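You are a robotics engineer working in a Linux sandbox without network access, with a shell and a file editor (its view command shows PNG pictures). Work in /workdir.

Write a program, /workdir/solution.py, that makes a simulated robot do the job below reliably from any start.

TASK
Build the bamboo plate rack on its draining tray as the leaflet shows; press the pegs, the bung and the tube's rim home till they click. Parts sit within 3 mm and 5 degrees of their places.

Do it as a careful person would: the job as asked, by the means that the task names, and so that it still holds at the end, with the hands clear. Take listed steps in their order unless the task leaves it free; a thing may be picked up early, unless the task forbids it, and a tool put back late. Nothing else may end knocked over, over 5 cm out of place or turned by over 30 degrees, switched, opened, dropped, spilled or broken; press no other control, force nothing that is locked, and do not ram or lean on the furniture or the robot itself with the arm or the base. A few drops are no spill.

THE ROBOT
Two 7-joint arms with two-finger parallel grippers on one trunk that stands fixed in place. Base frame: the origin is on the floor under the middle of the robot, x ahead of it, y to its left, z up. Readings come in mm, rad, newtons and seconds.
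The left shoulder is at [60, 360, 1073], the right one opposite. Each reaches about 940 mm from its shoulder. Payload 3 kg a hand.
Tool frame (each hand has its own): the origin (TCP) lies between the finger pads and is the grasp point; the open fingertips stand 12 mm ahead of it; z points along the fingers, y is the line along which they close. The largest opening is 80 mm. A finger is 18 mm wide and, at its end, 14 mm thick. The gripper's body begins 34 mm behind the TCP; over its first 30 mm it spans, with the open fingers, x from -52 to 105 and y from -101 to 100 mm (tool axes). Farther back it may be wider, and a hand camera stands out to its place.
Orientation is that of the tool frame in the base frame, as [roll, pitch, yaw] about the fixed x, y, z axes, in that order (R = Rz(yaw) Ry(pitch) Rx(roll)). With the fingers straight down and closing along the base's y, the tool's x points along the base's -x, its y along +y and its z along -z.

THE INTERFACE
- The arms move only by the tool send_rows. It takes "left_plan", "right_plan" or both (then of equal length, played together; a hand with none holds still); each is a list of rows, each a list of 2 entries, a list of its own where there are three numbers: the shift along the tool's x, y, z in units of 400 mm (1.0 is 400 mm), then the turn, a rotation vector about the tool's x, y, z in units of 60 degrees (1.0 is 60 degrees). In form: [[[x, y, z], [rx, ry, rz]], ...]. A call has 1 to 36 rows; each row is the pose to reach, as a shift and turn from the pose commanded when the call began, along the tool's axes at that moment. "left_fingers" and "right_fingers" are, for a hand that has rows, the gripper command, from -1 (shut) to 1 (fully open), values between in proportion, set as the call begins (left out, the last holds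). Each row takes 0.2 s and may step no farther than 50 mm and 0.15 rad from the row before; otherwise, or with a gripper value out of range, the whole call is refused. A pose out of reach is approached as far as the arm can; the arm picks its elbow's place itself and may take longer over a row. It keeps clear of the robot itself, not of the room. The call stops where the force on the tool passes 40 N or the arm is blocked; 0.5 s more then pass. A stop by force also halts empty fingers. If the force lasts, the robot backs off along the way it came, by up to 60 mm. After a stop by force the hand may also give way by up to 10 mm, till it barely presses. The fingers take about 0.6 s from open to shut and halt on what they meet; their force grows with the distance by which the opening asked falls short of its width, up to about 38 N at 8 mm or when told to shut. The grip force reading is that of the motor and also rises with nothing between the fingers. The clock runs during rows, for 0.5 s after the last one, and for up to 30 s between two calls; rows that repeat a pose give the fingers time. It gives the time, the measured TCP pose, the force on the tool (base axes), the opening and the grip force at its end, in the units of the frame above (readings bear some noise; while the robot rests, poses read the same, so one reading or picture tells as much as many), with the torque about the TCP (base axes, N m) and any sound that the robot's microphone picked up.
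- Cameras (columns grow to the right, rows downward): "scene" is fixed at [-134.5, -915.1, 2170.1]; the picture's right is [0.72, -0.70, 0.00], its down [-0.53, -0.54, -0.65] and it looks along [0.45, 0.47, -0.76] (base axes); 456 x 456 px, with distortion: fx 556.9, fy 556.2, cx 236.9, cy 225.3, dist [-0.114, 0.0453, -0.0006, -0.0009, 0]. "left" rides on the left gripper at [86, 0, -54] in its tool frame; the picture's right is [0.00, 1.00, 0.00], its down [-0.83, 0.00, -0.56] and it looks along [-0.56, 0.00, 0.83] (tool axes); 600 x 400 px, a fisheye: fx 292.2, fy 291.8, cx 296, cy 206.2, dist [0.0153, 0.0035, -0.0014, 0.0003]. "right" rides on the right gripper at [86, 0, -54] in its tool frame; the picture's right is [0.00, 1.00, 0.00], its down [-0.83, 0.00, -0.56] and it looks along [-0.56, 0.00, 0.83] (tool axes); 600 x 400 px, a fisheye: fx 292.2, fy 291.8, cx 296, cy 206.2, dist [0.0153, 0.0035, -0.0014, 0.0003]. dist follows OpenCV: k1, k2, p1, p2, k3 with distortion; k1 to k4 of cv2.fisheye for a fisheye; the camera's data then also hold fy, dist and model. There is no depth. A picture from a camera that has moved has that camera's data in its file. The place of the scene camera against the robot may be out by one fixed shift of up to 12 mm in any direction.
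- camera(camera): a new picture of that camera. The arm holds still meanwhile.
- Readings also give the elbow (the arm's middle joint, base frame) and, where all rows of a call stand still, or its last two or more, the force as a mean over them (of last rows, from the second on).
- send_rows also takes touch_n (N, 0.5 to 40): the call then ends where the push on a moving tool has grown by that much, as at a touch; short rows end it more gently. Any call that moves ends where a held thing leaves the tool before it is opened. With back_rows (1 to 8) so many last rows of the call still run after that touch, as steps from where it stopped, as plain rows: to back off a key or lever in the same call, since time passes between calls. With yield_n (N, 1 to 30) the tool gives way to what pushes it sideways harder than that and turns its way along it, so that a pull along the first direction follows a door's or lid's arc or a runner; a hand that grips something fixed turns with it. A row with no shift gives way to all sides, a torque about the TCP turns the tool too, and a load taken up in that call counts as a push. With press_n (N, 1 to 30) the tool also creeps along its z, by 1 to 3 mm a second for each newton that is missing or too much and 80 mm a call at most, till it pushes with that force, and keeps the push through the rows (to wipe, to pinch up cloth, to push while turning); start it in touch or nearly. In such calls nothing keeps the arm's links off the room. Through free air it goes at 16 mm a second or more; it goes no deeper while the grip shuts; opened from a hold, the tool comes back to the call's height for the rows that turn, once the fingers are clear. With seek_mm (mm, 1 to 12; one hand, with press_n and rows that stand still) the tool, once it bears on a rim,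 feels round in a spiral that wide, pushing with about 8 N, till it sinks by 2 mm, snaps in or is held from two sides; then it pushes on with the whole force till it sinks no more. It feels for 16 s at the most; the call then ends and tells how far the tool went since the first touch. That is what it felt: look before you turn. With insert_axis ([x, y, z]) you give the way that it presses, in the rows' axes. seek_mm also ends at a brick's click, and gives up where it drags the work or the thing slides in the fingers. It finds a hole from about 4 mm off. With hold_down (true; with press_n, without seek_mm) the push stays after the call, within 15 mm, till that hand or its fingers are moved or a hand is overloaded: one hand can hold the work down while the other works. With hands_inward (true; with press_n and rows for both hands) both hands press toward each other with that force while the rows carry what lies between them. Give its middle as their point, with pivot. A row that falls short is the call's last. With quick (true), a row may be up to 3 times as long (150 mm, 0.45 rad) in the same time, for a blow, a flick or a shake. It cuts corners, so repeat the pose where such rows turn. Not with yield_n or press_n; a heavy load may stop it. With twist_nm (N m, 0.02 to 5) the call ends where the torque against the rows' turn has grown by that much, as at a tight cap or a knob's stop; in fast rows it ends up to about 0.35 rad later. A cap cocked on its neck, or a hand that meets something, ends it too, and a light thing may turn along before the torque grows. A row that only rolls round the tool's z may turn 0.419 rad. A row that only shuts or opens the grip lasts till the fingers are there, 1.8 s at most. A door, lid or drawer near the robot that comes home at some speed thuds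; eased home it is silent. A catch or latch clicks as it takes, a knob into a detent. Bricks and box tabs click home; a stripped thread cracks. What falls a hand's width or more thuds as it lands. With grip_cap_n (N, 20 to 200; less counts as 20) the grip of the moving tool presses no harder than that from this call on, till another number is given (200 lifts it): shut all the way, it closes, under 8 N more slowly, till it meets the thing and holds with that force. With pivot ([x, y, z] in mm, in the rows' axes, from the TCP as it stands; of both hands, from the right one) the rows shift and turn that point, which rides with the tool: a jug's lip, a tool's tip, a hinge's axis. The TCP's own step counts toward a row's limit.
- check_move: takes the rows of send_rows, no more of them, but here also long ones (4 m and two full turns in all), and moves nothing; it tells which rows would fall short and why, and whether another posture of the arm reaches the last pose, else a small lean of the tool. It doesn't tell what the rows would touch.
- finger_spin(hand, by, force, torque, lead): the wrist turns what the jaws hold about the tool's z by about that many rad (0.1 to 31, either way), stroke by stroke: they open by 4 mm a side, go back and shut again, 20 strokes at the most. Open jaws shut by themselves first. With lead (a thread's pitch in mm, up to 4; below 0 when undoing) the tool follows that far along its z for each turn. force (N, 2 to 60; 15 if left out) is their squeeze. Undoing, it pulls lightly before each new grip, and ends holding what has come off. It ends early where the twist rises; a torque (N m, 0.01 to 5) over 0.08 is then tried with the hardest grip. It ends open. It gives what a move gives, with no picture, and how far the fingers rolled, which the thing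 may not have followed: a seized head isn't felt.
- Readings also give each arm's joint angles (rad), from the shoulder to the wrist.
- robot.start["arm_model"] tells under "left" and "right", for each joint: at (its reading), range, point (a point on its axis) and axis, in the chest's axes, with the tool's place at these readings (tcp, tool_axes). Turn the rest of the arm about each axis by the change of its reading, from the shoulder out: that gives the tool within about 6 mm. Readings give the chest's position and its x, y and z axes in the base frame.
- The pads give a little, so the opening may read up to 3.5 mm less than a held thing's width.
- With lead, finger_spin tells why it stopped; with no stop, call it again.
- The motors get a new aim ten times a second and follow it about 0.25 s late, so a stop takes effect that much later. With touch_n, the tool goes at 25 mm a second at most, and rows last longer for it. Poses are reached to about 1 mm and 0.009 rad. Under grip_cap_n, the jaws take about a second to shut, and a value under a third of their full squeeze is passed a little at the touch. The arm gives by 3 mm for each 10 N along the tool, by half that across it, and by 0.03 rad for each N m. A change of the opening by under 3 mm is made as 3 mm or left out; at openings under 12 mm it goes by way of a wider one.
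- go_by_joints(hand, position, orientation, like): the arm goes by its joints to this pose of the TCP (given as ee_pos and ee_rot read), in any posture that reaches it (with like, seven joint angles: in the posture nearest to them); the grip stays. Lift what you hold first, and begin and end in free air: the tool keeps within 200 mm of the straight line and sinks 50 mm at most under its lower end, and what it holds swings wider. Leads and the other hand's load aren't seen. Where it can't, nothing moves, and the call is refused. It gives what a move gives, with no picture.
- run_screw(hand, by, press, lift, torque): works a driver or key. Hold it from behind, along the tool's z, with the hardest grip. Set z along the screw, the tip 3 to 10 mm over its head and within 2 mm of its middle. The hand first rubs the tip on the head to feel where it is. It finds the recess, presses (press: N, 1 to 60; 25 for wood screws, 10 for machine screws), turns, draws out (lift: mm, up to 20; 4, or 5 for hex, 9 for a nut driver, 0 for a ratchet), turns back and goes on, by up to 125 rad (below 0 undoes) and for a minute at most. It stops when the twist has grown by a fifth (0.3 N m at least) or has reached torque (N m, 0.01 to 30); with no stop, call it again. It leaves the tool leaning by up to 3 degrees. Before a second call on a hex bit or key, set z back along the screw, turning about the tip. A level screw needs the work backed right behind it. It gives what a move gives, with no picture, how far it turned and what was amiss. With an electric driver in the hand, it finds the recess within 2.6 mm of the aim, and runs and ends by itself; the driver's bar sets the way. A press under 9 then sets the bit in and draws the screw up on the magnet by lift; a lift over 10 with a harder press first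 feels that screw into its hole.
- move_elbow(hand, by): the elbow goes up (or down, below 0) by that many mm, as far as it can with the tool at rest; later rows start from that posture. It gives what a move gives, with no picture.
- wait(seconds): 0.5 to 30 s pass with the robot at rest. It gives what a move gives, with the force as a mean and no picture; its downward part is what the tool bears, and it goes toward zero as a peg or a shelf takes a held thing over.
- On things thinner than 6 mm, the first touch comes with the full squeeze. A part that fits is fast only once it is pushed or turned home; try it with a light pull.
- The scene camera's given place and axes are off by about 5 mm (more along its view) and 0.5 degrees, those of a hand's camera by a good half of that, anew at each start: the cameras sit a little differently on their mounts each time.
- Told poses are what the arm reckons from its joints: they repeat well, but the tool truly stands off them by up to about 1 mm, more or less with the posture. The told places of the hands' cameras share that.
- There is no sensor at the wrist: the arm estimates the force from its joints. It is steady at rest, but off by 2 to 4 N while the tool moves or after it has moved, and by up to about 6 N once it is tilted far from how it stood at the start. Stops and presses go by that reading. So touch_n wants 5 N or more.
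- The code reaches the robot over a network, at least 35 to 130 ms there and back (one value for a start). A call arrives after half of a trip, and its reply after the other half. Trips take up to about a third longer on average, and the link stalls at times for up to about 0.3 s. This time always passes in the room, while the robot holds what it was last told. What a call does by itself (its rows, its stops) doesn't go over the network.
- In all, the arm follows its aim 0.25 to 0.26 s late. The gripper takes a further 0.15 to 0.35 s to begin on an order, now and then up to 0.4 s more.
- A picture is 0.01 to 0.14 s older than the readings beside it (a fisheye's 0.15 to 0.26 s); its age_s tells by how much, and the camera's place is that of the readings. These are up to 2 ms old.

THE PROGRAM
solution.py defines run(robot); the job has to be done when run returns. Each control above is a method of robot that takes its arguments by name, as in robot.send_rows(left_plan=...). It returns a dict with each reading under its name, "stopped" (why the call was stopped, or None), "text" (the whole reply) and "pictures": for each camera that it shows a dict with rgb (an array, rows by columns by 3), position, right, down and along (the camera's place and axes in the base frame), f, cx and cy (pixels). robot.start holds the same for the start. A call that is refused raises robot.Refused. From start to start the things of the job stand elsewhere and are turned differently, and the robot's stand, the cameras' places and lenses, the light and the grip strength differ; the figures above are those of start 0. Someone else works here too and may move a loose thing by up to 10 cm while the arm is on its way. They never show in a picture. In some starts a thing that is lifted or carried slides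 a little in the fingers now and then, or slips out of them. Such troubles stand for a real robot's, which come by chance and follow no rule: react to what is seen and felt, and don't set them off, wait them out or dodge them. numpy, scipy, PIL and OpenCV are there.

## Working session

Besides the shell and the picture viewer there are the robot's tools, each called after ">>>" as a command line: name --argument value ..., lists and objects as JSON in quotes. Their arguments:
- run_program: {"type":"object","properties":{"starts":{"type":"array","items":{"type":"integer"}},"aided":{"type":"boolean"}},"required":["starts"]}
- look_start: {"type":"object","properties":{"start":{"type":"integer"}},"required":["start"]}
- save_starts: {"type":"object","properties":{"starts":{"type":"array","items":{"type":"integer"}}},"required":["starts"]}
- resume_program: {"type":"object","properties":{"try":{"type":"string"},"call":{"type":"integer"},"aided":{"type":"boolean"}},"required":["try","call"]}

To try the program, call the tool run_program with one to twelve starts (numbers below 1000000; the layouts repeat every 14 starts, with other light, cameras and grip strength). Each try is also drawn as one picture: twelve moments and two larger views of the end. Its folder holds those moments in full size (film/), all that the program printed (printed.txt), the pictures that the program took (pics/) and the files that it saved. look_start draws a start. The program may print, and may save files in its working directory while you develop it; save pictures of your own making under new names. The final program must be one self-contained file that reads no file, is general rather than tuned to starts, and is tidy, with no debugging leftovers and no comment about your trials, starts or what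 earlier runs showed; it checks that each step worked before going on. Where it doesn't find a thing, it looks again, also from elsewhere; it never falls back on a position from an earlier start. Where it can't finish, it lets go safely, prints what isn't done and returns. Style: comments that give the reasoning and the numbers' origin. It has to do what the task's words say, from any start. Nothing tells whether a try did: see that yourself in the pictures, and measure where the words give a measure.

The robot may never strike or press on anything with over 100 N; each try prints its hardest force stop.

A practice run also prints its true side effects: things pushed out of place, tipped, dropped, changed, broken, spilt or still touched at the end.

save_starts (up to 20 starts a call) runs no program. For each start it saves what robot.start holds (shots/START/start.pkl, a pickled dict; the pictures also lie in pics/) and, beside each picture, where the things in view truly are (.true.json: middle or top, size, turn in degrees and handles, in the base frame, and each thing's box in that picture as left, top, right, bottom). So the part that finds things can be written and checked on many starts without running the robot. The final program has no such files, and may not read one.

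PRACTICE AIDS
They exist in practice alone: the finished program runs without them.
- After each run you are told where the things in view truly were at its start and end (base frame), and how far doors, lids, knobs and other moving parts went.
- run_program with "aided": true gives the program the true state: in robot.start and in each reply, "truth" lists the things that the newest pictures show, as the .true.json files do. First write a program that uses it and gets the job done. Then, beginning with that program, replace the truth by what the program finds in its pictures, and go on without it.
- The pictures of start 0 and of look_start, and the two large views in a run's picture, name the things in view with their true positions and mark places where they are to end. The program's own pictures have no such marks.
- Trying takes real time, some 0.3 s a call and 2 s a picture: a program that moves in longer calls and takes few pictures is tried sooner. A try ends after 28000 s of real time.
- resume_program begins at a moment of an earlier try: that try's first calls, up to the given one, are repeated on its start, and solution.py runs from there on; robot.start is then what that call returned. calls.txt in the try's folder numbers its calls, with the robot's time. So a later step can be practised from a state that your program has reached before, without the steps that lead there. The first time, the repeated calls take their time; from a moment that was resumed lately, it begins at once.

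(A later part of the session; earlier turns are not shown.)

```bash
cd /workdir && cat src/e_plan.py
```

```text
# ----------------------------------------------------------------------------
# Planning: which hand takes a part, and how, so that it can also put it down.
# ----------------------------------------------------------------------------

# width: across the jaws; play: how much wider they open on the way in and out; tip: of the fingers above the part's
# underside; period: the turn after which it fits its seat again; entry: how far it sinks into the seat before release;
# within: a height over that place that it gets under only inside the seat, past any bevel or step at the edge.
Grip = namedtuple("Grip", "width play tip period entry within")
GRIPS = {
    "foot": Grip(20.0, 18.0, 8.0, 180, BRACKET_TOP - TRAY_FLOOR, 2.3),
    "rail": Grip(22.0, 20.0, 6.0, 180, FOOT_HEIGHT - FOOT_NOTCH_FLOOR + RAIL_NOTCH, 4.5),
    "peg": Grip(13.0, 8.0, 50.0, 15, TENON, 8.4),
    "bung": Grip(21.0, 17.0, 9.5, 15, BUNG_STEM, 4.5),
    "sieve": Grip(54.0, 14.0, 4.0, 15, 3.0, 1.8),
    "tube": Grip(54.0, 18.0, 80.0, 15, SOCKET_TOP - TRAY_FLOOR - SIEVE_HEIGHT, 4.5),
    "rim": Grip(59.6, 14.4, 2.0, 180, RIM_SKIRT, 5.0),
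}
# The fingers don't fit into the socket beside the sieve, so it sinks the rest of the way by itself.
SIEVE_FALL = SOCKET_TOP - TRAY_FLOOR - GRIPS["sieve"].entry
TILTS = (0.0, 20.0, 27.0, 34.0, 40.0, 45.0, 50.0)
MOST_TILT = 53.0  # beyond it the hand's body meets the table
LOOK_HEIGHT = 45.0  # of the tool above a grasp, for the picture before it
DETOUR = 2.0  # the cost of putting a part down on the way and taking it anew

# hold: the tool in the part's frame; pick and put: how the part leans in the jaws, from how it lay and from its goal.
Plan = namedtuple("Plan", "cost arm hold width pick goal put")
NO_PLAN = Plan(np.inf, *[None] * 6)


def cheapest(plans):
    return min([NO_PLAN, *plans], key=lambda plan: plan.cost)


def shortfall(value, least, wish):
    """0 at the wish and above, 1 at the least that will do, endless below it."""
    return np.where(value < least, np.inf, np.maximum((wish - value) / (wish - least), 0) ** 2)


def hand_for(kind, width=None):
    """The room that the hand takes up as it opens and closes on a part."""
    return hand_points(width or GRIPS[kind].width, GRIPS[kind].play)


def rate_hand(tools, hand, scene):
    """How tight the room is for the hand's points at each of these poses."""
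    world, is_tip = apply_all(tools, hand), hand[:, 2] > -10
    tips, body = world[:, is_tip], world[:, ~is_tip]
    # The fingertips have to work close over the table and the rack. Heights are known to 1 mm, places only to 3.
    rack = [thing for thing in scene if thing.lineage()[-1].kind == "tray" and thing.kind != "peg"]
    under = np.minimum(clearance(tips, 0, rack, 1.0), tips[..., 2].min(axis=1) - TABLE_Z)
    beside = clearance(tips + 3 * UP, 0, rack, 4.5)
    room = np.min([clearance(tips, 0, [thing for thing in scene if thing not in rack], 12.0),
                   clearance(body, 2, scene, 12.0), body[..., 2].min(axis=1) - TABLE_Z], axis=0)
    able = (under >= 0.5) & (-tools[:, 2, 2] >= np.cos(np.radians(MOST_TILT)))
    return np.where(able, shortfall(room, 2.5, 12) + 3 * shortfall(beside, 0.5, 4.5), np.inf)


def rate(arm, tools, hand, scene):
    """How awkward each tool pose is for the arm, among these things."""
    shape, tools = tools.shape[:-2], tools.reshape(-1, 4, 4)
    cost = np.zeros(len(tools))
    for poses in (raised(tools, LOOK_HEIGHT), tools):
        reach, bend, roll, balls = arm.posture(poses)
        cost = np.maximum(cost, shortfall(reach, 4, 30) + shortfall(bend, 5, 35) + shortfall(roll, 22, 45))
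    marks = np.array([(0, -25, 0), (0, 25, 0), (0, 0, -40)])
    for failed in arm.failures:  # what did not work once is better tried some other way
        apart = np.linalg.norm(apply_all(tools - failed, marks), axis=-1).max(axis=1)
        cost += np.exp(-(apart / 25) ** 2)
    able = np.isfinite(cost)
    cost[able] += (rate_hand(tools[able], hand, scene)
                   + shortfall(clearance(balls[able], WRIST_RADIUS, scene, 12.0), 2.5, 12))
    return cost.reshape(shape)


def rate_own_room(kind, holds, wish):
    """How near the hand's body comes to the part that it holds."""
    points = hand_points(GRIPS[kind].width)
    return shortfall(clearance(apply_all(holds, points[points[:, 2] < -30]), 0, [Thing(kind, np.eye(4))]), 3, wish)


def resting_places(kind, posture, yaws, scene, table):
    """Free places on the table for a part in this posture, and how cramped or near the edge each is."""
    spots = itertools.product(range(540, 861, 40), range(-560, 561, 40), yaws)
    places = np.array([pose_of((x, y, 0), yaw) for x, y, yaw in spots]) @ posture
    points = SHAPES[kind].points
    points = apply_all(places, points[::len(points) // 40])
    costs = shortfall(clearance(points, 0, scene, 130.0), 22, 130) + shortfall(inside(table, points).min(axis=1), 20, 130)
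    return places[np.isfinite(costs)], costs[np.isfinite(costs)]


# -- upright parts ------------------------------------------------------------


def tip_depth(tilt):
    """How far the fingers' lowest corner (12 mm ahead, 9 mm aside) lies under the TCP."""
    return 12 * np.cos(np.radians(tilt)) + 9 * np.abs(np.sin(np.radians(tilt)))


@functools.cache
def holds_of(kind):
    """Tool poses in the part's frame (by yaw, then all the rest), and how much less good each is."""
    offsets = np.arange(-90, 91, 15) if kind == "rail" else (-62, -15, 0, 15, 62) if kind == "foot" else [0]
    # With the camera lowered the seat is seen poorly; but a peg wedged in among others may leave no choice.
    choices = list(itertools.product(TILTS + (-20.0,) * (kind == "peg"), offsets))
    holds = np.array([tool_pose((offset, 0, GRIPS[kind].tip + tip_depth(tilt)), 0, tilt) for tilt, offset in choices])
    costs = np.array([0.3 * (tilt / 45) ** 2 + 0.5 * (offset / 90) ** 2 + 1.5 * (tilt < 0) for tilt, offset in choices])
    turns = np.array([pose_of(yaw=yaw) for yaw in range(0, 360, 180 if kind in BARS else 15)])
    return turns[:, None] @ holds, costs + rate_own_room(kind, holds, 6)


def rolls_of(kind):
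    """A bar at the end of the reach may be taken or set down leaning: 12 degrees gain 40 mm.

    So leaning, a foot has 0.9 mm to spare between its brackets, a rail only 0.4 in its notches.
    """
    angles = (0, -6, 6, -12, 12) if kind in BARS else (0,)
    rolls = [pose_of((0, 0, 3 + 10 * abs(np.sin(np.radians(angle)))), roll=angle) @ pose_of((0, 0, -3))
             for angle in angles]
    return np.array(rolls), (np.array(angles) / (7 if kind == "rail" else 10)) ** 2


def rate_holds(arm, kind, pose, holds, scene):
    """The cost of each hold on a part at this pose, and the best roll for it."""
    rolls, costs = rolls_of(kind)
    rated = rate(arm, pose @ rolls[:, None, None] @ holds, hand_for(kind), scene)
    rated += costs[:, None, None]
    return rated.min(axis=0), rolls[rated.argmin(axis=0)]


def rate_picks(arms, kind, pose, scene):
    """For each arm and hold, the cost of taking a part from this pose, and the roll to take it with."""
    holds, costs = holds_of(kind)
    rated = {arm: rate_holds(arm, kind, pose, holds, scene) for arm in arms}
    return {arm: (picks + costs, rolls) for arm, (picks, rolls) in rated.items()}


def release_pose(goal):
    return raised(goal.pose, SIEVE_FALL * (goal.kind == "sieve" and goal.parent is not None))


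def rate_puts(arms, goal, scene):
    """The same for setting a part down."""
    return {arm: rate_holds(arm, goal.kind, release_pose(goal), holds_of(goal.kind)[0], scene) for arm in arms}


def least_of(rated):
    return min(costs.min() for costs, _ in rated.values())


def combine(part, picks, goal, puts):
    """The best plan from these costs. The part may arrive turned by any multiple of its period."""
    holds, grip, plans = holds_of(part.kind)[0], GRIPS[part.kind], []
    for arm, turn in itertools.product(picks, range(0, 360, grip.period)):
        put_costs, put_rolls = (np.roll(values, -turn * len(holds) // 360, axis=0) for values in puts[arm])
        spin = pose_of(yaw=turn)
        total = picks[arm][0] + put_costs + abs(wrapped(yaw_of(goal.pose @ spin) - yaw_of(part.pose))) / 5000
        best = np.unravel_index(total.argmin(), total.shape)
        plans.append(Plan(total[best], arm, holds[best], grip.width, picks[arm][1][best],
                          Thing(part.kind, goal.pose @ spin, parent=goal.parent), inverse(spin) @ put_rolls[best] @ spin))
    return cheapest(plans)


def plan_move(arms, part, seat, scene, table):
    """How to take an upright part, and where to: its seat, or a resting place if no one hold serves both ends."""
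    kind = part.kind
    picks, puts = rate_picks(arms, kind, part.pose, scene), rate_puts(arms, seat, scene)
    best = combine(part, picks, seat, puts)
    least = DETOUR + least_of(picks) + least_of(puts)
    if np.isinf(least_of(puts)):
        raise Trouble(f"no hand can get at the {kind}'s place")
    if kind == "peg" or best.cost <= least:  # a peg does not stand safely by itself
        return best
    yaws = range(0, 180, 30) if kind in BARS else range(0, 180, 60) if kind == "rim" else (0,)
    places, _ = resting_places(kind, raised(np.eye(4), TABLE_Z), yaws, scene, table)
    # Both arms reach best in the middle of the table's near side.
    for pose in sorted(places, key=lambda pose: np.hypot(pose[0, 3] - 500, pose[1, 3]))[:60]:
        rest = Thing(kind, pose)
        first = combine(part, picks, rest, rate_puts(arms, rest, scene))
        if first.cost + DETOUR < best.cost:
            second = combine(rest, rate_picks(arms, kind, pose, scene), seat, puts)
            best = cheapest([best, first._replace(cost=first.cost + DETOUR + second.cost)])
        if best.cost < least + 0.5:
            break
    return best


# -- fallen parts -------------------------------------------------------------
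# Near the table the hand can tilt by some 45 degrees either way about the line that the jaws close along,
# but hardly at all about any other. So a part is righted by quarter turns about that line.

PAD = np.array(list(itertools.product(range(-7, 8, 2), [0], range(-10, 11, 2))), float)  # 2 mm inside its edges


def turns_to_go(kind, pose):
    """How many quarter turns a part is from upright; a bar on its side or back has to go by way of its end."""
    along, _, up = pose[2, :3]
    half_way = abs(along) > 0.7 if kind in BARS else up > -0.7
    return 0 if up > 0.7 else 1 if half_way else 2


def laid(kind, closing):
    """The part's pose with its middle at the origin, its axis along x, and this direction in it along y."""
    pose, axis = np.eye(4), AXES[kind]
    closing = unit(closing - axis * (closing @ axis))
    pose[:3, :3] = axis, closing, np.cross(axis, closing)
    return pose @ pose_of(-SHAPES[kind].middle)


def closings_of(part):
    """The directions in a part that the jaws could close along, as it lies."""
    up = part.pose[2, :3]
    if part.kind in BARS:
        return [direction for direction in np.vstack([np.eye(3)[1:], -np.eye(3)[1:]]) if abs(direction @ up) < 0.75]
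    # A lying one may be taken with the hand rolled by up to 35 degrees about it, which gains reach.
    angles = np.arctan2(up[1], up[0]) + np.radians(np.add.outer((0, 180), (0, 30, 55, 70, 90, 110, 125, 150))).ravel()
    return [direction for direction in np.c_[np.cos(angles), np.sin(angles), 0 * angles] if abs(direction @ up) < 0.6]


def pinches(kind, closing, width, pose):
    """The holds along this closing direction that clear the table at this pose, and how poorly each holds."""
    frame, half = laid(kind, closing), np.ptp(SHAPES[kind].points @ AXES[kind]) / 2
    step = max(3, half / 6)
    spots = itertools.product(np.arange(-6, 7) * step, [0], range(-15, 16, 3))
    spots = np.array([pose_of(spot) for spot in spots])
    holds = inverse(frame) @ spots[:, None] @ np.array([tool_pose((0, 0, 0), 0, tilt) for tilt in range(0, 360, 5)])
    holds = holds[-(pose @ holds)[..., 2, 2] > np.cos(np.radians(MOST_TILT))]
    part = Thing(kind, np.eye(4))
    touch = np.all([distance_to(part, apply_all(holds, PAD + (0, side * (width / 2 - 0.1), 0))) < 0.01
                    for side in (-1, 1)], axis=0)
    # A long patch in the middle of the pads holds best, and best of all near the part's middle.
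    shares = touch / np.maximum(touch.sum(axis=1, keepdims=True), 1)
    centres = shares @ PAD
    length = np.sqrt(12 * np.maximum(shares @ np.sum(PAD ** 2, axis=1) - np.sum(centres ** 2, axis=1), 0))
    costs = (shortfall(length, 5, 18) + 0.5 * np.sum(centres ** 2, axis=1) / 10 ** 2
             + 0.5 * ((frame @ holds)[:, 0, 3] / 90) ** 2)
    holds, costs = holds[np.isfinite(costs)], costs[np.isfinite(costs)]
    costs += 2 * rate_own_room(kind, holds, 18)  # the hand must not brush a bar that stands on its end
    able = np.isfinite(costs + rate_hand(pose @ holds, hand_for(kind, width), []))
    return holds[able], costs[able]


def postures_of(kind, closing):
    """Each way to set a part down over the origin with this direction level: its pose, its lean, and the cost."""
    shape = SHAPES[kind]
    for quarter in range(4):
        pose = rested(kind, pose_of(pitch=90 * quarter) @ laid(kind, closing))
        # A small, low part rights itself from a lean; the bung, which tips soonest, from 24 degrees.
        squat = kind not in BARS + ("peg",) and np.ptp(apply(pose, shape.points)[:, 2]) < 25
        for lean in (0, -6, 6, -12, 12) if squat else (0,):
            leaning = rested(kind, turned(pose, pose_of(pitch=lean), (0, 0, TABLE_Z)))
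            yield pose, inverse(pose) @ leaning, 2 * DETOUR * (1 + turns_to_go(kind, pose)) + abs(lean) / 20


def turns_of(part):
    """Each way to close the jaws on a part: width, the lean they give it, holds, and the postures to leave it in.

    With each posture come its lean and the cost of each hold, as far as the table alone decides that.
    """
    kind = part.kind
    for closing in closings_of(part):
        width = np.ptp(part.shape.points @ closing) if kind in BARS else GRIPS[kind].width
        direction = part.pose[:3, :3] @ closing
        # The jaws may close level on a bar that leans sideways; they turn it as they do.
        slope = np.arcsin(direction[2])
        for angle in (0, slope) if kind in BARS and abs(slope) > 0.05 else (0,):
            pose = turned(part.pose, from_twist(np.r_[0, 0, 0, angle * unit(np.cross(UP, direction))]), part.middle)
            holds, costs = pinches(kind, closing, width, pose)
            if len(holds):
                yield width, inverse(part.pose) @ pose, holds, [
                    (posture, lean, costs + abs(angle) + abs(slope) + cost
                     + rate_hand(posture @ lean @ holds, hand_for(kind, width), []))
                    for posture, lean, cost in postures_of(kind, closing)]


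def find_rest(arms, plan, part, scene, table):
    """Complete a plan, whose goal is as yet a posture over the origin, with a roomy place near by."""
    kind, hand = part.kind, hand_for(part.kind, plan.width)
    places, costs = resting_places(kind, plan.goal.pose, range(0, 360, 30), scene, table)
    costs += np.linalg.norm(places[:, :2, 3] - part.middle[:2], axis=1) / 600
    costs += rate(plan.arm, places @ plan.put @ plan.hold, hand, scene)
    for failed in plan.arm.failures:  # something unseen may stand there
        costs += 2 * np.exp(-(np.linalg.norm(places[:, :2, 3] - failed[:2, 3], axis=1) / 120) ** 2)
    if not np.isfinite(costs).any():
        return NO_PLAN
    best = np.argsort(costs)[:300]
    places, costs, to_go = places[best], costs[best], turns_to_go(kind, plan.goal.pose)
    if to_go:  # a hand has to be able to turn it further from there
        onward = [holds[rated.argmin()] for _, _, holds, endings in turns_of(plan.goal) for posture, _, rated in endings
                  if turns_to_go(kind, posture) < to_go and np.isfinite(rated).any()]
        costs += np.min([costs + np.inf] + [rate(arm, places @ hold, hand, scene) for arm in arms for hold in onward], axis=0)
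    return plan._replace(cost=plan.cost + costs.min(), goal=Thing(kind, places[costs.argmin()]))


def plan_turn(arms, part, scene, table):
    """Take a part however it lies, and set it down in the open, a quarter turn nearer to upright if that can be."""
    plans = {}
    for (width, pick, holds, endings), arm in itertools.product(turns_of(part), arms):
        picks = rate(arm, part.pose @ pick @ holds, hand_for(part.kind, width), scene)
        for posture, lean, costs in endings:
            best = (picks + costs).argmin()
            plan = Plan(picks[best] + costs[best], arm, holds[best], width, pick, Thing(part.kind, posture), lean)
            key = arm, turns_to_go(part.kind, posture)
            plans[key] = cheapest([plans.get(key, NO_PLAN), plan])
    best = NO_PLAN
    for plan in sorted(plans.values(), key=lambda plan: plan.cost):
        if plan.cost < best.cost:
            best = cheapest([best, find_rest(arms, plan, part, scene, table)])
    return best


def plan_aside(arms, part, scene, table):
    """Where to set down a part that is already in the hand."""
    arm, hold = part.parent, inverse(part.local)
    closing = np.round(hold[:3, 1]) if part.kind in BARS else hold[:3, 1]
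    plans = [Plan(cost, arm, hold, arm.gap, None, Thing(part.kind, posture), lean)
             for posture, lean, cost in postures_of(part.kind, closing)]
    return cheapest(find_rest(arms, plan, part, scene, table) for plan in plans)


def plan_step(arms, part, seat, scene, table):
    """The next move that brings a part nearer to its seat."""
    scene = [thing for thing in scene if thing is not part]
    plan = NO_PLAN if turns_to_go(part.kind, part.pose) else plan_move(arms, part, seat, scene, table)
    return plan if plan.arm else plan_turn(arms, part, scene, table)


# -- pressing and sliding -----------------------------------------------------


def pressing_on(spot):
    """Tool poses with the fingertips bearing on a spot from above, and how much less good each is."""
    choices = np.array(list(itertools.product(range(0, 360, 15), TILTS)))
    # A tilted finger bears with its lower edge.
    tools = [tool_pose(spot, yaw, tilt) @ pose_of((9 * (tilt > 0), 0, -12)) for yaw, tilt in choices]
    return np.array(tools), (choices[:, 1] / 45) ** 2


def plan_push(arms, seat, offsets, opening, scene):
    """An arm, and the tool pose at which its fingertips would bear on the top of a part in this seat.

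    Of the offsets along the part, the first will be used if it can be.
    """
    best = (np.inf, None, None)
    for (rank, offset), arm in itertools.product(enumerate(offsets), arms):
        tools, costs = pressing_on(apply(seat.pose, (offset, 0, seat.shape.high[2])))
        costs += 3 * rank + rate(arm, tools, hand_points(opening), scene)
        costs += np.linalg.norm(tools - arm.tool, axis=1) @ [0.05, 0.05, 0.05, 1 / 300]  # from where the hand is
        best = min(best, (costs.min(), arm, tools[costs.argmin()]), key=lambda entry: entry[0])
    return best[1:]


def plan_drag(arms, part, scene, table):
    """How to draw a part that no hand can take to where one can, by its top: arm, tool pose and shift."""
    points, best = part.points, (np.inf, None, None, None)
    holds = [(width, pick @ hold) for width, pick, holds, _ in turns_of(part) for hold in holds]
    if np.ptp(points[:, 2]) > 60 or not holds:  # a tall one would only fall over
        return best[1:]
    hand = hand_for(part.kind, max(width for width, _ in holds))
    grasps = part.pose @ np.array([holds[index][1] for index in RANDOM.permutation(len(holds))[:300]])
    tops = points[points[:, 2] > points[:, 2].max() - 0.5]
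    middle, presses = tops.mean(axis=0), []
    for spot in [middle, *(middle + 0.8 * (RANDOM.permutation(tops)[:6] - middle))]:
        tools, costs = pressing_on(spot)  # the farther from its middle, the more it will swing round
        presses += zip(costs / 3 + np.linalg.norm(spot - middle) / 60, tools)
    costs, tools = map(np.array, zip(*presses))
    starts = {arm: costs + rate(arm, tools, hand_points(0), scene) for arm in arms}
    for length, heading in itertools.product((25, 50, 80, 120), range(0, 360, 20)):
        shift = apply(pose_of(yaw=heading), (length, 0, 0))
        on_way = points + np.linspace(2 * UP, shift + 2 * UP, length // 4)[1:, None]
        if clearance(on_way, 0, scene).min() < -1 or inside(table, points + shift).min() < 0:
            continue
        cost = length / 60 + min(rate(arm, shifted(grasps, shift), hand, scene).min() for arm in arms)
        for arm in arms if cost < best[0] else ():
            few = np.argsort(starts[arm])[:100]
            rated = cost + starts[arm][few] + rate(arm, shifted(tools[few], shift), hand_points(0), scene)
            best = min(best, (rated.min(), arm, tools[few[rated.argmin()]], shift), key=lambda entry: entry[0])
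    return best[1:]


WALL_WIDTH, WALL_OPENING = 3.0, 16.0


def wall_holds():
    """Pinches of the tray's wall away from brackets, boss and socket, the fingertips 1.5 mm over its floor."""
    x, y = np.array(TRAY_HALF) - WALL_WIDTH / 2
    spots = [(along, sign * y, 0) for along in (-90, -40, 10) for sign in (-1, 1)] + [(-x, 0, 90), (x, -20, 90)]
    return np.array([tool_pose((x, y, TRAY_FLOOR + 1.5 + tip_depth(tilt)), yaw + turn, tilt)
                     for (x, y, yaw), turn, tilt in itertools.product(spots, (0, 180), (0, 20, 34))])


def reach_cost(arms, pose):
    """How awkward the worst seat would be with the tray at this pose. The hand brings the sieve past the pegs."""
    tray = Thing("tray", pose)
    pegs = [Thing("peg", pose @ rail @ peg) for rail in SEATS["rail"] for peg in SEATS["peg"]]
    return max(least_of(rate_puts(arms, Thing(kind, pose @ seat, parent=tray), [tray] + pegs * (kind == "sieve")))
               for kind in ("bung", "foot", "rail", "sieve") for seat in SEATS[kind])


def plan_pull(arms, tray, origin, scene, table):
    """A short, free slide of the tray that brings all seats into easy reach, if one is needed: arm, hold and shift."""
    best = (reach_cost(arms, tray.pose), None, None, None)
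    if best[0] < 1.2:
        return best[1:]
    others, tools = [thing for thing in scene if tray not in thing.lineage()], tray.pose @ wall_holds()
    hand = hand_points(WALL_OPENING)
    starts = {arm: rate(arm, tools, hand, [thing for thing in scene if thing is not tray]) for arm in arms}
    for length, heading in itertools.product((32, 47, 60, 80), range(135, 226, 15)):
        shift = apply(pose_of(yaw=heading), (length, 0, 0))
        # If it can be helped, the tray stays within 5 cm of where it was found.
        cost = (length / 100) ** 2 + 3 * (np.linalg.norm(tray.middle + shift - origin) > 50)
        on_way = [Thing("tray", shifted(tray.pose, share * shift)) for share in (0.5, 1)]
        if (cost >= best[0] or inside(table, on_way[-1].points).min() < 5
                or any(overlaps(thing, others, depth=-4.0) for thing in on_way)):
            continue
        cost += reach_cost(arms, on_way[-1].pose)
        for arm in arms if cost < best[0] else ():
            rated = cost + np.maximum(starts[arm], rate(arm, shifted(tools, shift), hand, others))
            best = min(best, (rated.min(), arm, wall_holds()[rated.argmin()], shift), key=lambda entry: entry[0])
    return best[1:]
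```

```bash
cd /workdir && sed -n 285,400p src/f_job.py
```

```text
                         lambda: [pinched(part, tool, play), swaying(picture)], (8, 4, 3),
                         0.04 * (bool(slide) + bool(swing)))
                   for slide in slides for swing in swings]
        share = best_fit([picture], part, self.scene, guesses, enough=0.8 if part.kind in BARS else np.inf)
        note("held", part.kind, share, miss_of(part.pose, guesses[0].pose), picture)
        if share < 0.5:  # a guess can fit that well by chance
            part.pose = guesses[0].pose

    def sight(self, picture, seat):
        """Fit the held part and its seat in one picture, so that the camera's errors cancel."""
        part = self.load
        before = part.pose, seat.pose
        loose = (2.0, 2.0, 2.0) if part.kind in BARS else (2.0, 2.0, 0.3)
        unknowns = [swaying(picture), Unknown(part, loose, 1.0, pose_of(part.pose[:3, 3]))]
        unknowns += [lying_flat(thing, 1.0, 0.5) for thing in seat.lineage()[1:]]
        fit([picture], unknowns, self.scene, (8, 4, 3, 2.5))
        note("sight", part.kind, miss_of(part.pose, before[0]), miss_of(seat.pose, before[1]),
             agreement([picture], part, self.scene), agreement([picture], self.tray, self.scene), picture)

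    def looks_seated(self, arm, part):
        """Whether a picture shows a part in the place where it was let go; if so, its pose is refined."""
        picture, place = arm.picture(), part.local.copy()
        self.refit([picture], self.tray)
        unknowns = [swaying(picture), lying_flat(self.tray, 3, 2), lying_flat(part, 1.5, 1, 1.5, 1.5)]
        fit([picture], unknowns, self.scene, (6, 3, 2.5))
        share, seen = agreement([picture], part, self.scene)[0], inverse(place) @ part.local
        off = np.linalg.norm(apply(seen, part.shape.points) - part.shape.points, axis=1).max()
        note("placed", part.kind, off, miss_of(part.local, place), share, picture)
        seated = share >= 0.35 and off <= 4
        part.local = place @ pose_of((*seen[:2, 3], 0), yaw_of(seen)) if seated else place
        return seated

    # -- handling -------------------------------------------------------------

    def grasp(self, arm, tool, width):
        self.go(arm, arm.line(arm.aim, raised(tool, 32), step=10))
        self.feel(arm, arm.line(arm.aim, tool, step=4), touch_n=10)
        if np.linalg.norm((arm.tool - tool)[:3, 3]) > 3:
            raise Trouble("something is in the way of the fingers")
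        arm.set_fingers(0)
        note("gripped", arm.gap, miss_of(arm.tool, tool))
        if not width - 3.5 < arm.gap < width + 2:  # the pads give by up to 3.5 mm
            arm.set_fingers(min(width + 16, FULL_OPENING))
            raise Trouble("the fingers did not close on what they should")

    def take(self, part, plan):
        arm = plan.arm
        if arm.twisted:
            self.park(arm)
        with arm.trying(part.pose @ plan.pick @ plan.hold) as tool:
            self.travel(arm, raised(tool, LOOK_HEIGHT), plan.width + GRIPS[part.kind].play)
            self.still_there(arm, part)
            self.grasp(arm, part.pose @ plan.pick @ plan.hold, plan.width)
        part.pose = part.pose @ plan.pick
        part.attach(arm)
        self.load, self.load_gap, self.hold, self.felt_slide = part, arm.gap, inverse(part.local), False

    def tool_for(self, plan, height, askew=0.0):
        """The tool pose that holds the load this high above where it is to be let go."""
        return raised(release_pose(plan.goal), height) @ pose_of(yaw=askew) @ plan.put @ inverse(self.load.local)

    def height_over(self, plan):
        return (self.load.pose - release_pose(plan.goal) @ plan.put)[2, 3]

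    def let_go(self, plan):
        part, self.load = self.load, None
        part.attach(plan.goal.parent)
        part.pose = plan.goal.pose
        plan.arm.set_fingers(plan.width + GRIPS[part.kind].play)
        self.rise(plan.arm, LOOK_HEIGHT)

    def set_down(self, plan):
        """Lower the load till it touches the table."""
        arm = plan.arm
        with arm.trying(self.tool_for(plan, 0)):
            self.travel(arm, self.tool_for(plan, 24))
            self.refit_load(arm.picture())
            self.feel(arm, arm.line(arm.aim, self.tool_for(plan, 4), step=3)
                      + arm.line(self.tool_for(plan, 4), self.tool_for(plan, -10), step=1.2), touch_n=6)
        note("down", self.load.kind, self.height_over(plan), miss_of(self.load.pose, plan.goal.pose))
        self.let_go(plan)

    def viewpoint(self, plan):
        """A pose beside the seat from which a picture tells most about both the load and the seat."""
        arm, part, seat = plan.arm, self.load, plan.goal
        # The arm ignores turns under half a degree, so a bar arrives turned by more and is then turned true.
        above = self.tool_for(plan, GRIPS[part.kind].entry + 24, askew=1.5 * (part.kind in BARS))
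        views = [shifted(above, 30 * (seat.pose @ pose_of(yaw=angle))[:3, 0])
                 for angle in ((90, 270) if part.kind in BARS else range(0, 360, 45))]
        costs = []
        for view, room, reach in zip(views, self.room_on(arm, views), arm.posture(np.array(views))[0]):
            picture, load = arm.last_picture.foreseen(view), Thing(part.kind, view @ part.local)
            scene = self.all_but(part) + [load]
            doubts = (doubt(picture, pinched(load, view), scene, load.pose[:3, 3]),
                      doubt(picture, lying_flat(seat.parent, 3, 1), scene, seat.pose[:3, 3]))
            note("   view", doubts, room, reach)
            costs.append(np.log(np.hypot(*doubts)) - min(room, HEADROOM) / 10 - min(reach, 30) / 20)
        return views[np.argmin(costs)]

    def take_aim(self, plan):
        """Find how the load sits in the fingers, and how its seat lies to it."""
        arm, part, seat = plan.arm, self.load, plan.goal
        self.travel(arm, self.viewpoint(plan))
        picture = arm.picture()
        if not self.refit([picture], self.tray):
            raise Trouble("the tray is not where it was", self.tray)
        self.refit_load(picture)
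        self.sight(picture, seat)
        # The height in the fingers is known better from the grasp than from a picture, unless the part has slid.
        slide = (arm.tool @ inverse(self.hold) @ pose_of(part.shape.middle))[2, 3] - part.middle[2]
        if abs(slide) < 3:
            part.pose = raised(part.pose, slide)
        entry = GRIPS[part.kind].entry
        self.go(arm, arm.line(arm.aim, self.tool_for(plan, entry + 24), step=12))
        if part.kind not in BARS:  # these fit more tightly
            self.feel(arm, arm.line(arm.aim, self.tool_for(plan, entry + 8), step=4), settle=2, touch_n=10)
```

```bash
cd /workdir && cat src/d_arm.py
```

```text
# ----------------------------------------------------------------------------
# The arms: reach, the room that a hand takes up, and moves.
# ----------------------------------------------------------------------------

FINGERS_DOWN = pose_of(pitch=180.0)
# Link lengths from arm_model: upper arm, forearm, and the wrist's offsets across and along the tool.
UPPER_ARM, FOREARM, WRIST_ACROSS, WRIST_ALONG = 326.6, 392.7, 88.0, 207.0
WRIST_RADIUS = 62.0  # of the balls that cover the wrist and the forearm
FULL_OPENING = 80.0


class Trouble(Exception):
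    """A step did not work. It may name a thing that is to be looked for because of it."""

    def __init__(self, what, thing=None):
        super().__init__(what)
        self.thing = thing


def tool_pose(position, yaw, tilt=0.0, roll=0.0):
    """At yaw 0 the camera is on the robot's side of the fingers; tilt above 0 raises the camera."""
    return pose_of(position, yaw, tilt, roll) @ FINGERS_DOWN


@functools.cache
def hand_points(gap, play=0.0):
    """Points on the hand (tool frame), measured in pictures by the other hand; the fingers may open by play more."""
    def block(xs, ys, zs, step):
        axes = [np.linspace(*ends, int(np.ceil(abs(ends[1] - ends[0]) / step)) + 1) for ends in (xs, ys, zs)]
        return np.stack(np.meshgrid(*axes), axis=-1).reshape(-1, 3)

    # The body's front, the box on its back, and the camera.
    parts = [block(both(19), both(92), (-34, -34), 12), block(both(26), both(102), (-48, -48), 14),
             block((-52, -28), both(16), (-43, -88), 16), block((80, 112), both(14), (-66, -78), 12),
             block((88, 100), both(14), (-47, -47), 10)]
    for sign in (-1, 1):
        parts.append(block((sign * 26, sign * 26), both(100), (-64, -100), 18))
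        parts.append(block((sign * 31, sign * 31), both(95), (-122, -122), 18))
        inner, outer = gap / 2, (gap + play) / 2
        for half, ys, zs, step in ((9, (0, 14), (-6, 4), 10), (9, (0, 14), (12, 12), 3),
                                   (9.5, (10, 20), (-18, -18), 8), (10, (8, 26), (-29, -29), 10)):
            parts.append(block(both(half), (sign * (inner + ys[0]), sign * (outer + ys[1])), zs, step))
    return np.vstack(parts)


class Arm:
    def __init__(self, link, side):
        self.link, self.side = link, side
        self.sign = 1 if side == "left" else -1
        model, start = link.robot.start["arm_model"][side], link.robot.start
        self.shoulder = np.array(start["chest position"]) + np.array(model["point"][0]) @ np.array(start["chest axes"])
        self.mount, self.last_picture = Mount(), None
        self.aim = self.tool  # the commanded pose, which rows start from
        self.failures = []  # tool poses at which taking or placing the present part did not work
        self.fell_short = False

    def reading(self, name):
        return self.link.reply[f"{self.side}_{name}"]

    @property
    def tool(self):
        roll, pitch, yaw = np.degrees(self.reading("ee_rot"))
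        return pose_of(self.reading("ee_pos"), yaw, pitch, roll)

    pose = tool  # a held thing rides on the tool

    @property
    def gap(self):
        return self.reading("finger_gap")

    @contextlib.contextmanager
    def trying(self, tool):
        """Remember this tool pose as a failure, unless all goes well."""
        self.failures.append(tool)
        yield tool
        self.failures.pop()

    def posture(self, tools):
        """Reach to spare (mm), wrist bend and roll to spare (degrees), and balls that cover the wrist.

        The arm is taken to lie in the plane of the shoulder and the tool's axis, where it reaches farthest.
        """
        axis, offset = tools[..., :3, 2], tools[..., :3, 3] - self.shoulder
        along = np.sum(offset * axis, axis=-1, keepdims=True)
        outward = unit(offset - along * axis)
        across = np.sum(offset * outward, axis=-1, keepdims=True)
        span = np.hypot(along - WRIST_ALONG, across - WRIST_ACROSS)
        at_wrist = np.arccos(np.clip((span ** 2 + FOREARM ** 2 - UPPER_ARM ** 2) / (2 * span * FOREARM), -1, 1))
        # The forearm's axis passes 12 degrees off the line from the elbow to the wrist.
        bend = np.arctan2(across - WRIST_ACROSS, along - WRIST_ALONG) - at_wrist - np.radians(12)
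        roll = np.degrees(np.arctan2(np.sum(outward * tools[..., :3, 1], axis=-1),
                                     -np.sum(outward * tools[..., :3, 0], axis=-1)))
        # The last joint turns from -119 to 209 degrees (mirrored on the left); the one before bends to -33.
        roll_spare = 164 - np.abs(wrapped(self.sign * roll - 45))
        tip, forearm = tools[..., :3, 3], np.cos(bend) * axis + np.sin(bend) * outward
        wrist, hinge = tip - WRIST_ALONG * axis - WRIST_ACROSS * outward, np.cross(axis, outward)
        balls = np.stack([tip - 140 * axis, tip - WRIST_ALONG * axis, wrist - 50 * hinge, wrist + 50 * hinge,
                          wrist - 90 * forearm, wrist - 180 * forearm], axis=-2)
        return (UPPER_ARM + FOREARM - span)[..., 0], np.degrees(bend[..., 0]) + 33, roll_spare, balls

    def heading(self, point):
        """The direction from the shoulder to a point, seen from above."""
        return np.degrees(np.arctan2(point[1] - self.shoulder[1], point[0] - self.shoulder[0]))

    def angles(self, tool):
        """Yaw, tilt and roll, the yaw counted the way that the wrist can turn."""
        angles = Rotation.from_matrix((tool @ FINGERS_DOWN)[:3, :3]).as_euler("ZYX", degrees=True)
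        middle = self.heading(tool[:3, 3]) - self.sign * 45
        angles[0] = middle + wrapped(angles[0] - middle)
        return angles

    def within_reach(self, tool, spare=12.0):
        """The pose, drawn toward the shoulder or pushed from it as far as reach and the wrist's bend demand."""
        inward = unit((self.shoulder - tool[:3, 3]) * [1, 1, 0])
        for _ in range(100):
            reach, bend, _, _ = self.posture(tool)
            if reach >= spare and bend >= 6:
                break
            tool = shifted(tool, 2 * inward if reach < spare else -2 * inward)
        return tool

    def line(self, start, end, step=40.0):
        """Poses on a straight way, close enough for rows."""
        first, last = (np.r_[tool[:3, 3], self.angles(tool)] for tool in (start, end))
        count = max(1, int(np.ceil(max(np.linalg.norm((last - first)[:3]) / step,
                                       np.linalg.norm((last - first)[3:]) / 7.5))))
        return [tool_pose(values[:3], *values[3:]) for values in np.linspace(first, last, count + 1)[1:]]

    def through(self, poses, step):
        return [tool for pair in zip(poses, poses[1:]) for tool in self.line(*pair, step)]

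    def rows(self, way):
        """Poses as rows: shifts in units of 400 mm and turns in units of 60 degrees, in the tool's axes."""
        twists = [to_twist(inverse(self.aim) @ tool) for tool in way]
        return [[list(twist[:3] / 400), list(twist[3:] / (np.pi / 3))] for twist in twists]

    def follow(self, way, opening=None, settle=0, **options):
        """Send the poses, 20 a call so that no call turns by half a turn; returns why it stopped, if it did."""
        way = list(way) + [way[-1]] * settle
        if opening is not None:
            options[f"{self.side}_fingers"] = float(np.clip(2 * opening / FULL_OPENING - 1, -1, 1))
        for first in range(0, len(way), 20):
            part = way[first:first + 20]
            step = to_twist(inverse(self.aim) @ part[0])
            if np.linalg.norm(step[:3]) > 49 or np.linalg.norm(step[3:]) > 0.148:
                self.fell_short = True
                return "the arm fell short of its way"
            stopped = self.link.call("send_rows", **{f"{self.side}_plan": self.rows(part)}, **options)["stopped"]
            # The commanded pose is never told. Readings scatter about it by 0.3 mm, so they only nudge
            # its estimate, unless a stop or a press has put it somewhere else.
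            miss = to_twist(inverse(part[-1]) @ self.tool)
            near = not stopped and np.linalg.norm(miss[:3]) < 1.5 and np.linalg.norm(miss[3:]) < 0.012
            self.aim = part[-1] @ from_twist(0.3 * miss) if near else self.tool
            if stopped:
                return stopped
        return None

    def set_fingers(self, opening):
        return self.follow([self.aim], opening, settle=4)

    @property
    def twisted(self):
        """Whether the upper arm or the forearm has rolled so far out of the arm's plane that joints meet their ends."""
        joints = self.reading("joint angles")
        return self.fell_short or abs(joints[2]) > 0.8 or abs(joints[4]) > 2.4

    def untwist(self, tool):
        """By the joints to the posture in that plane, for a tool that points down at yaw 0 in free air."""
        heading = float(-self.sign * np.radians(self.heading(tool[:3, 3])))
        self.link.call("go_by_joints", hand=self.side, position=list(tool[:3, 3]), orientation=[np.pi, 0, np.pi],
                       like=[heading, 0.3, 0, 1.9, 0, 1.0, heading])
        self.aim, self.fell_short = self.tool, False

    def picture(self):
        data = self.link.call("camera", camera=self.side)["pictures"][self.side]
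        self.last_picture = Picture(data, self.tool, self.gap, self.mount)
        return self.last_picture


class Link:
    """The robot, with its latest readings."""

    def __init__(self, robot):
        self.robot, self.reply = robot, dict(robot.start)
        self.clicks = 0

    def call(self, name, **arguments):
        try:
            reply = getattr(self.robot, name)(**arguments)
        except self.robot.Refused as refusal:
            raise Trouble(f"{name} was refused ({refusal})") from refusal
        self.reply.update(reply)
        self.clicks += sum(line.startswith("heard") and ("snap" in line or "click" in line)
                           for line in reply["text"].splitlines())
        return reply
```

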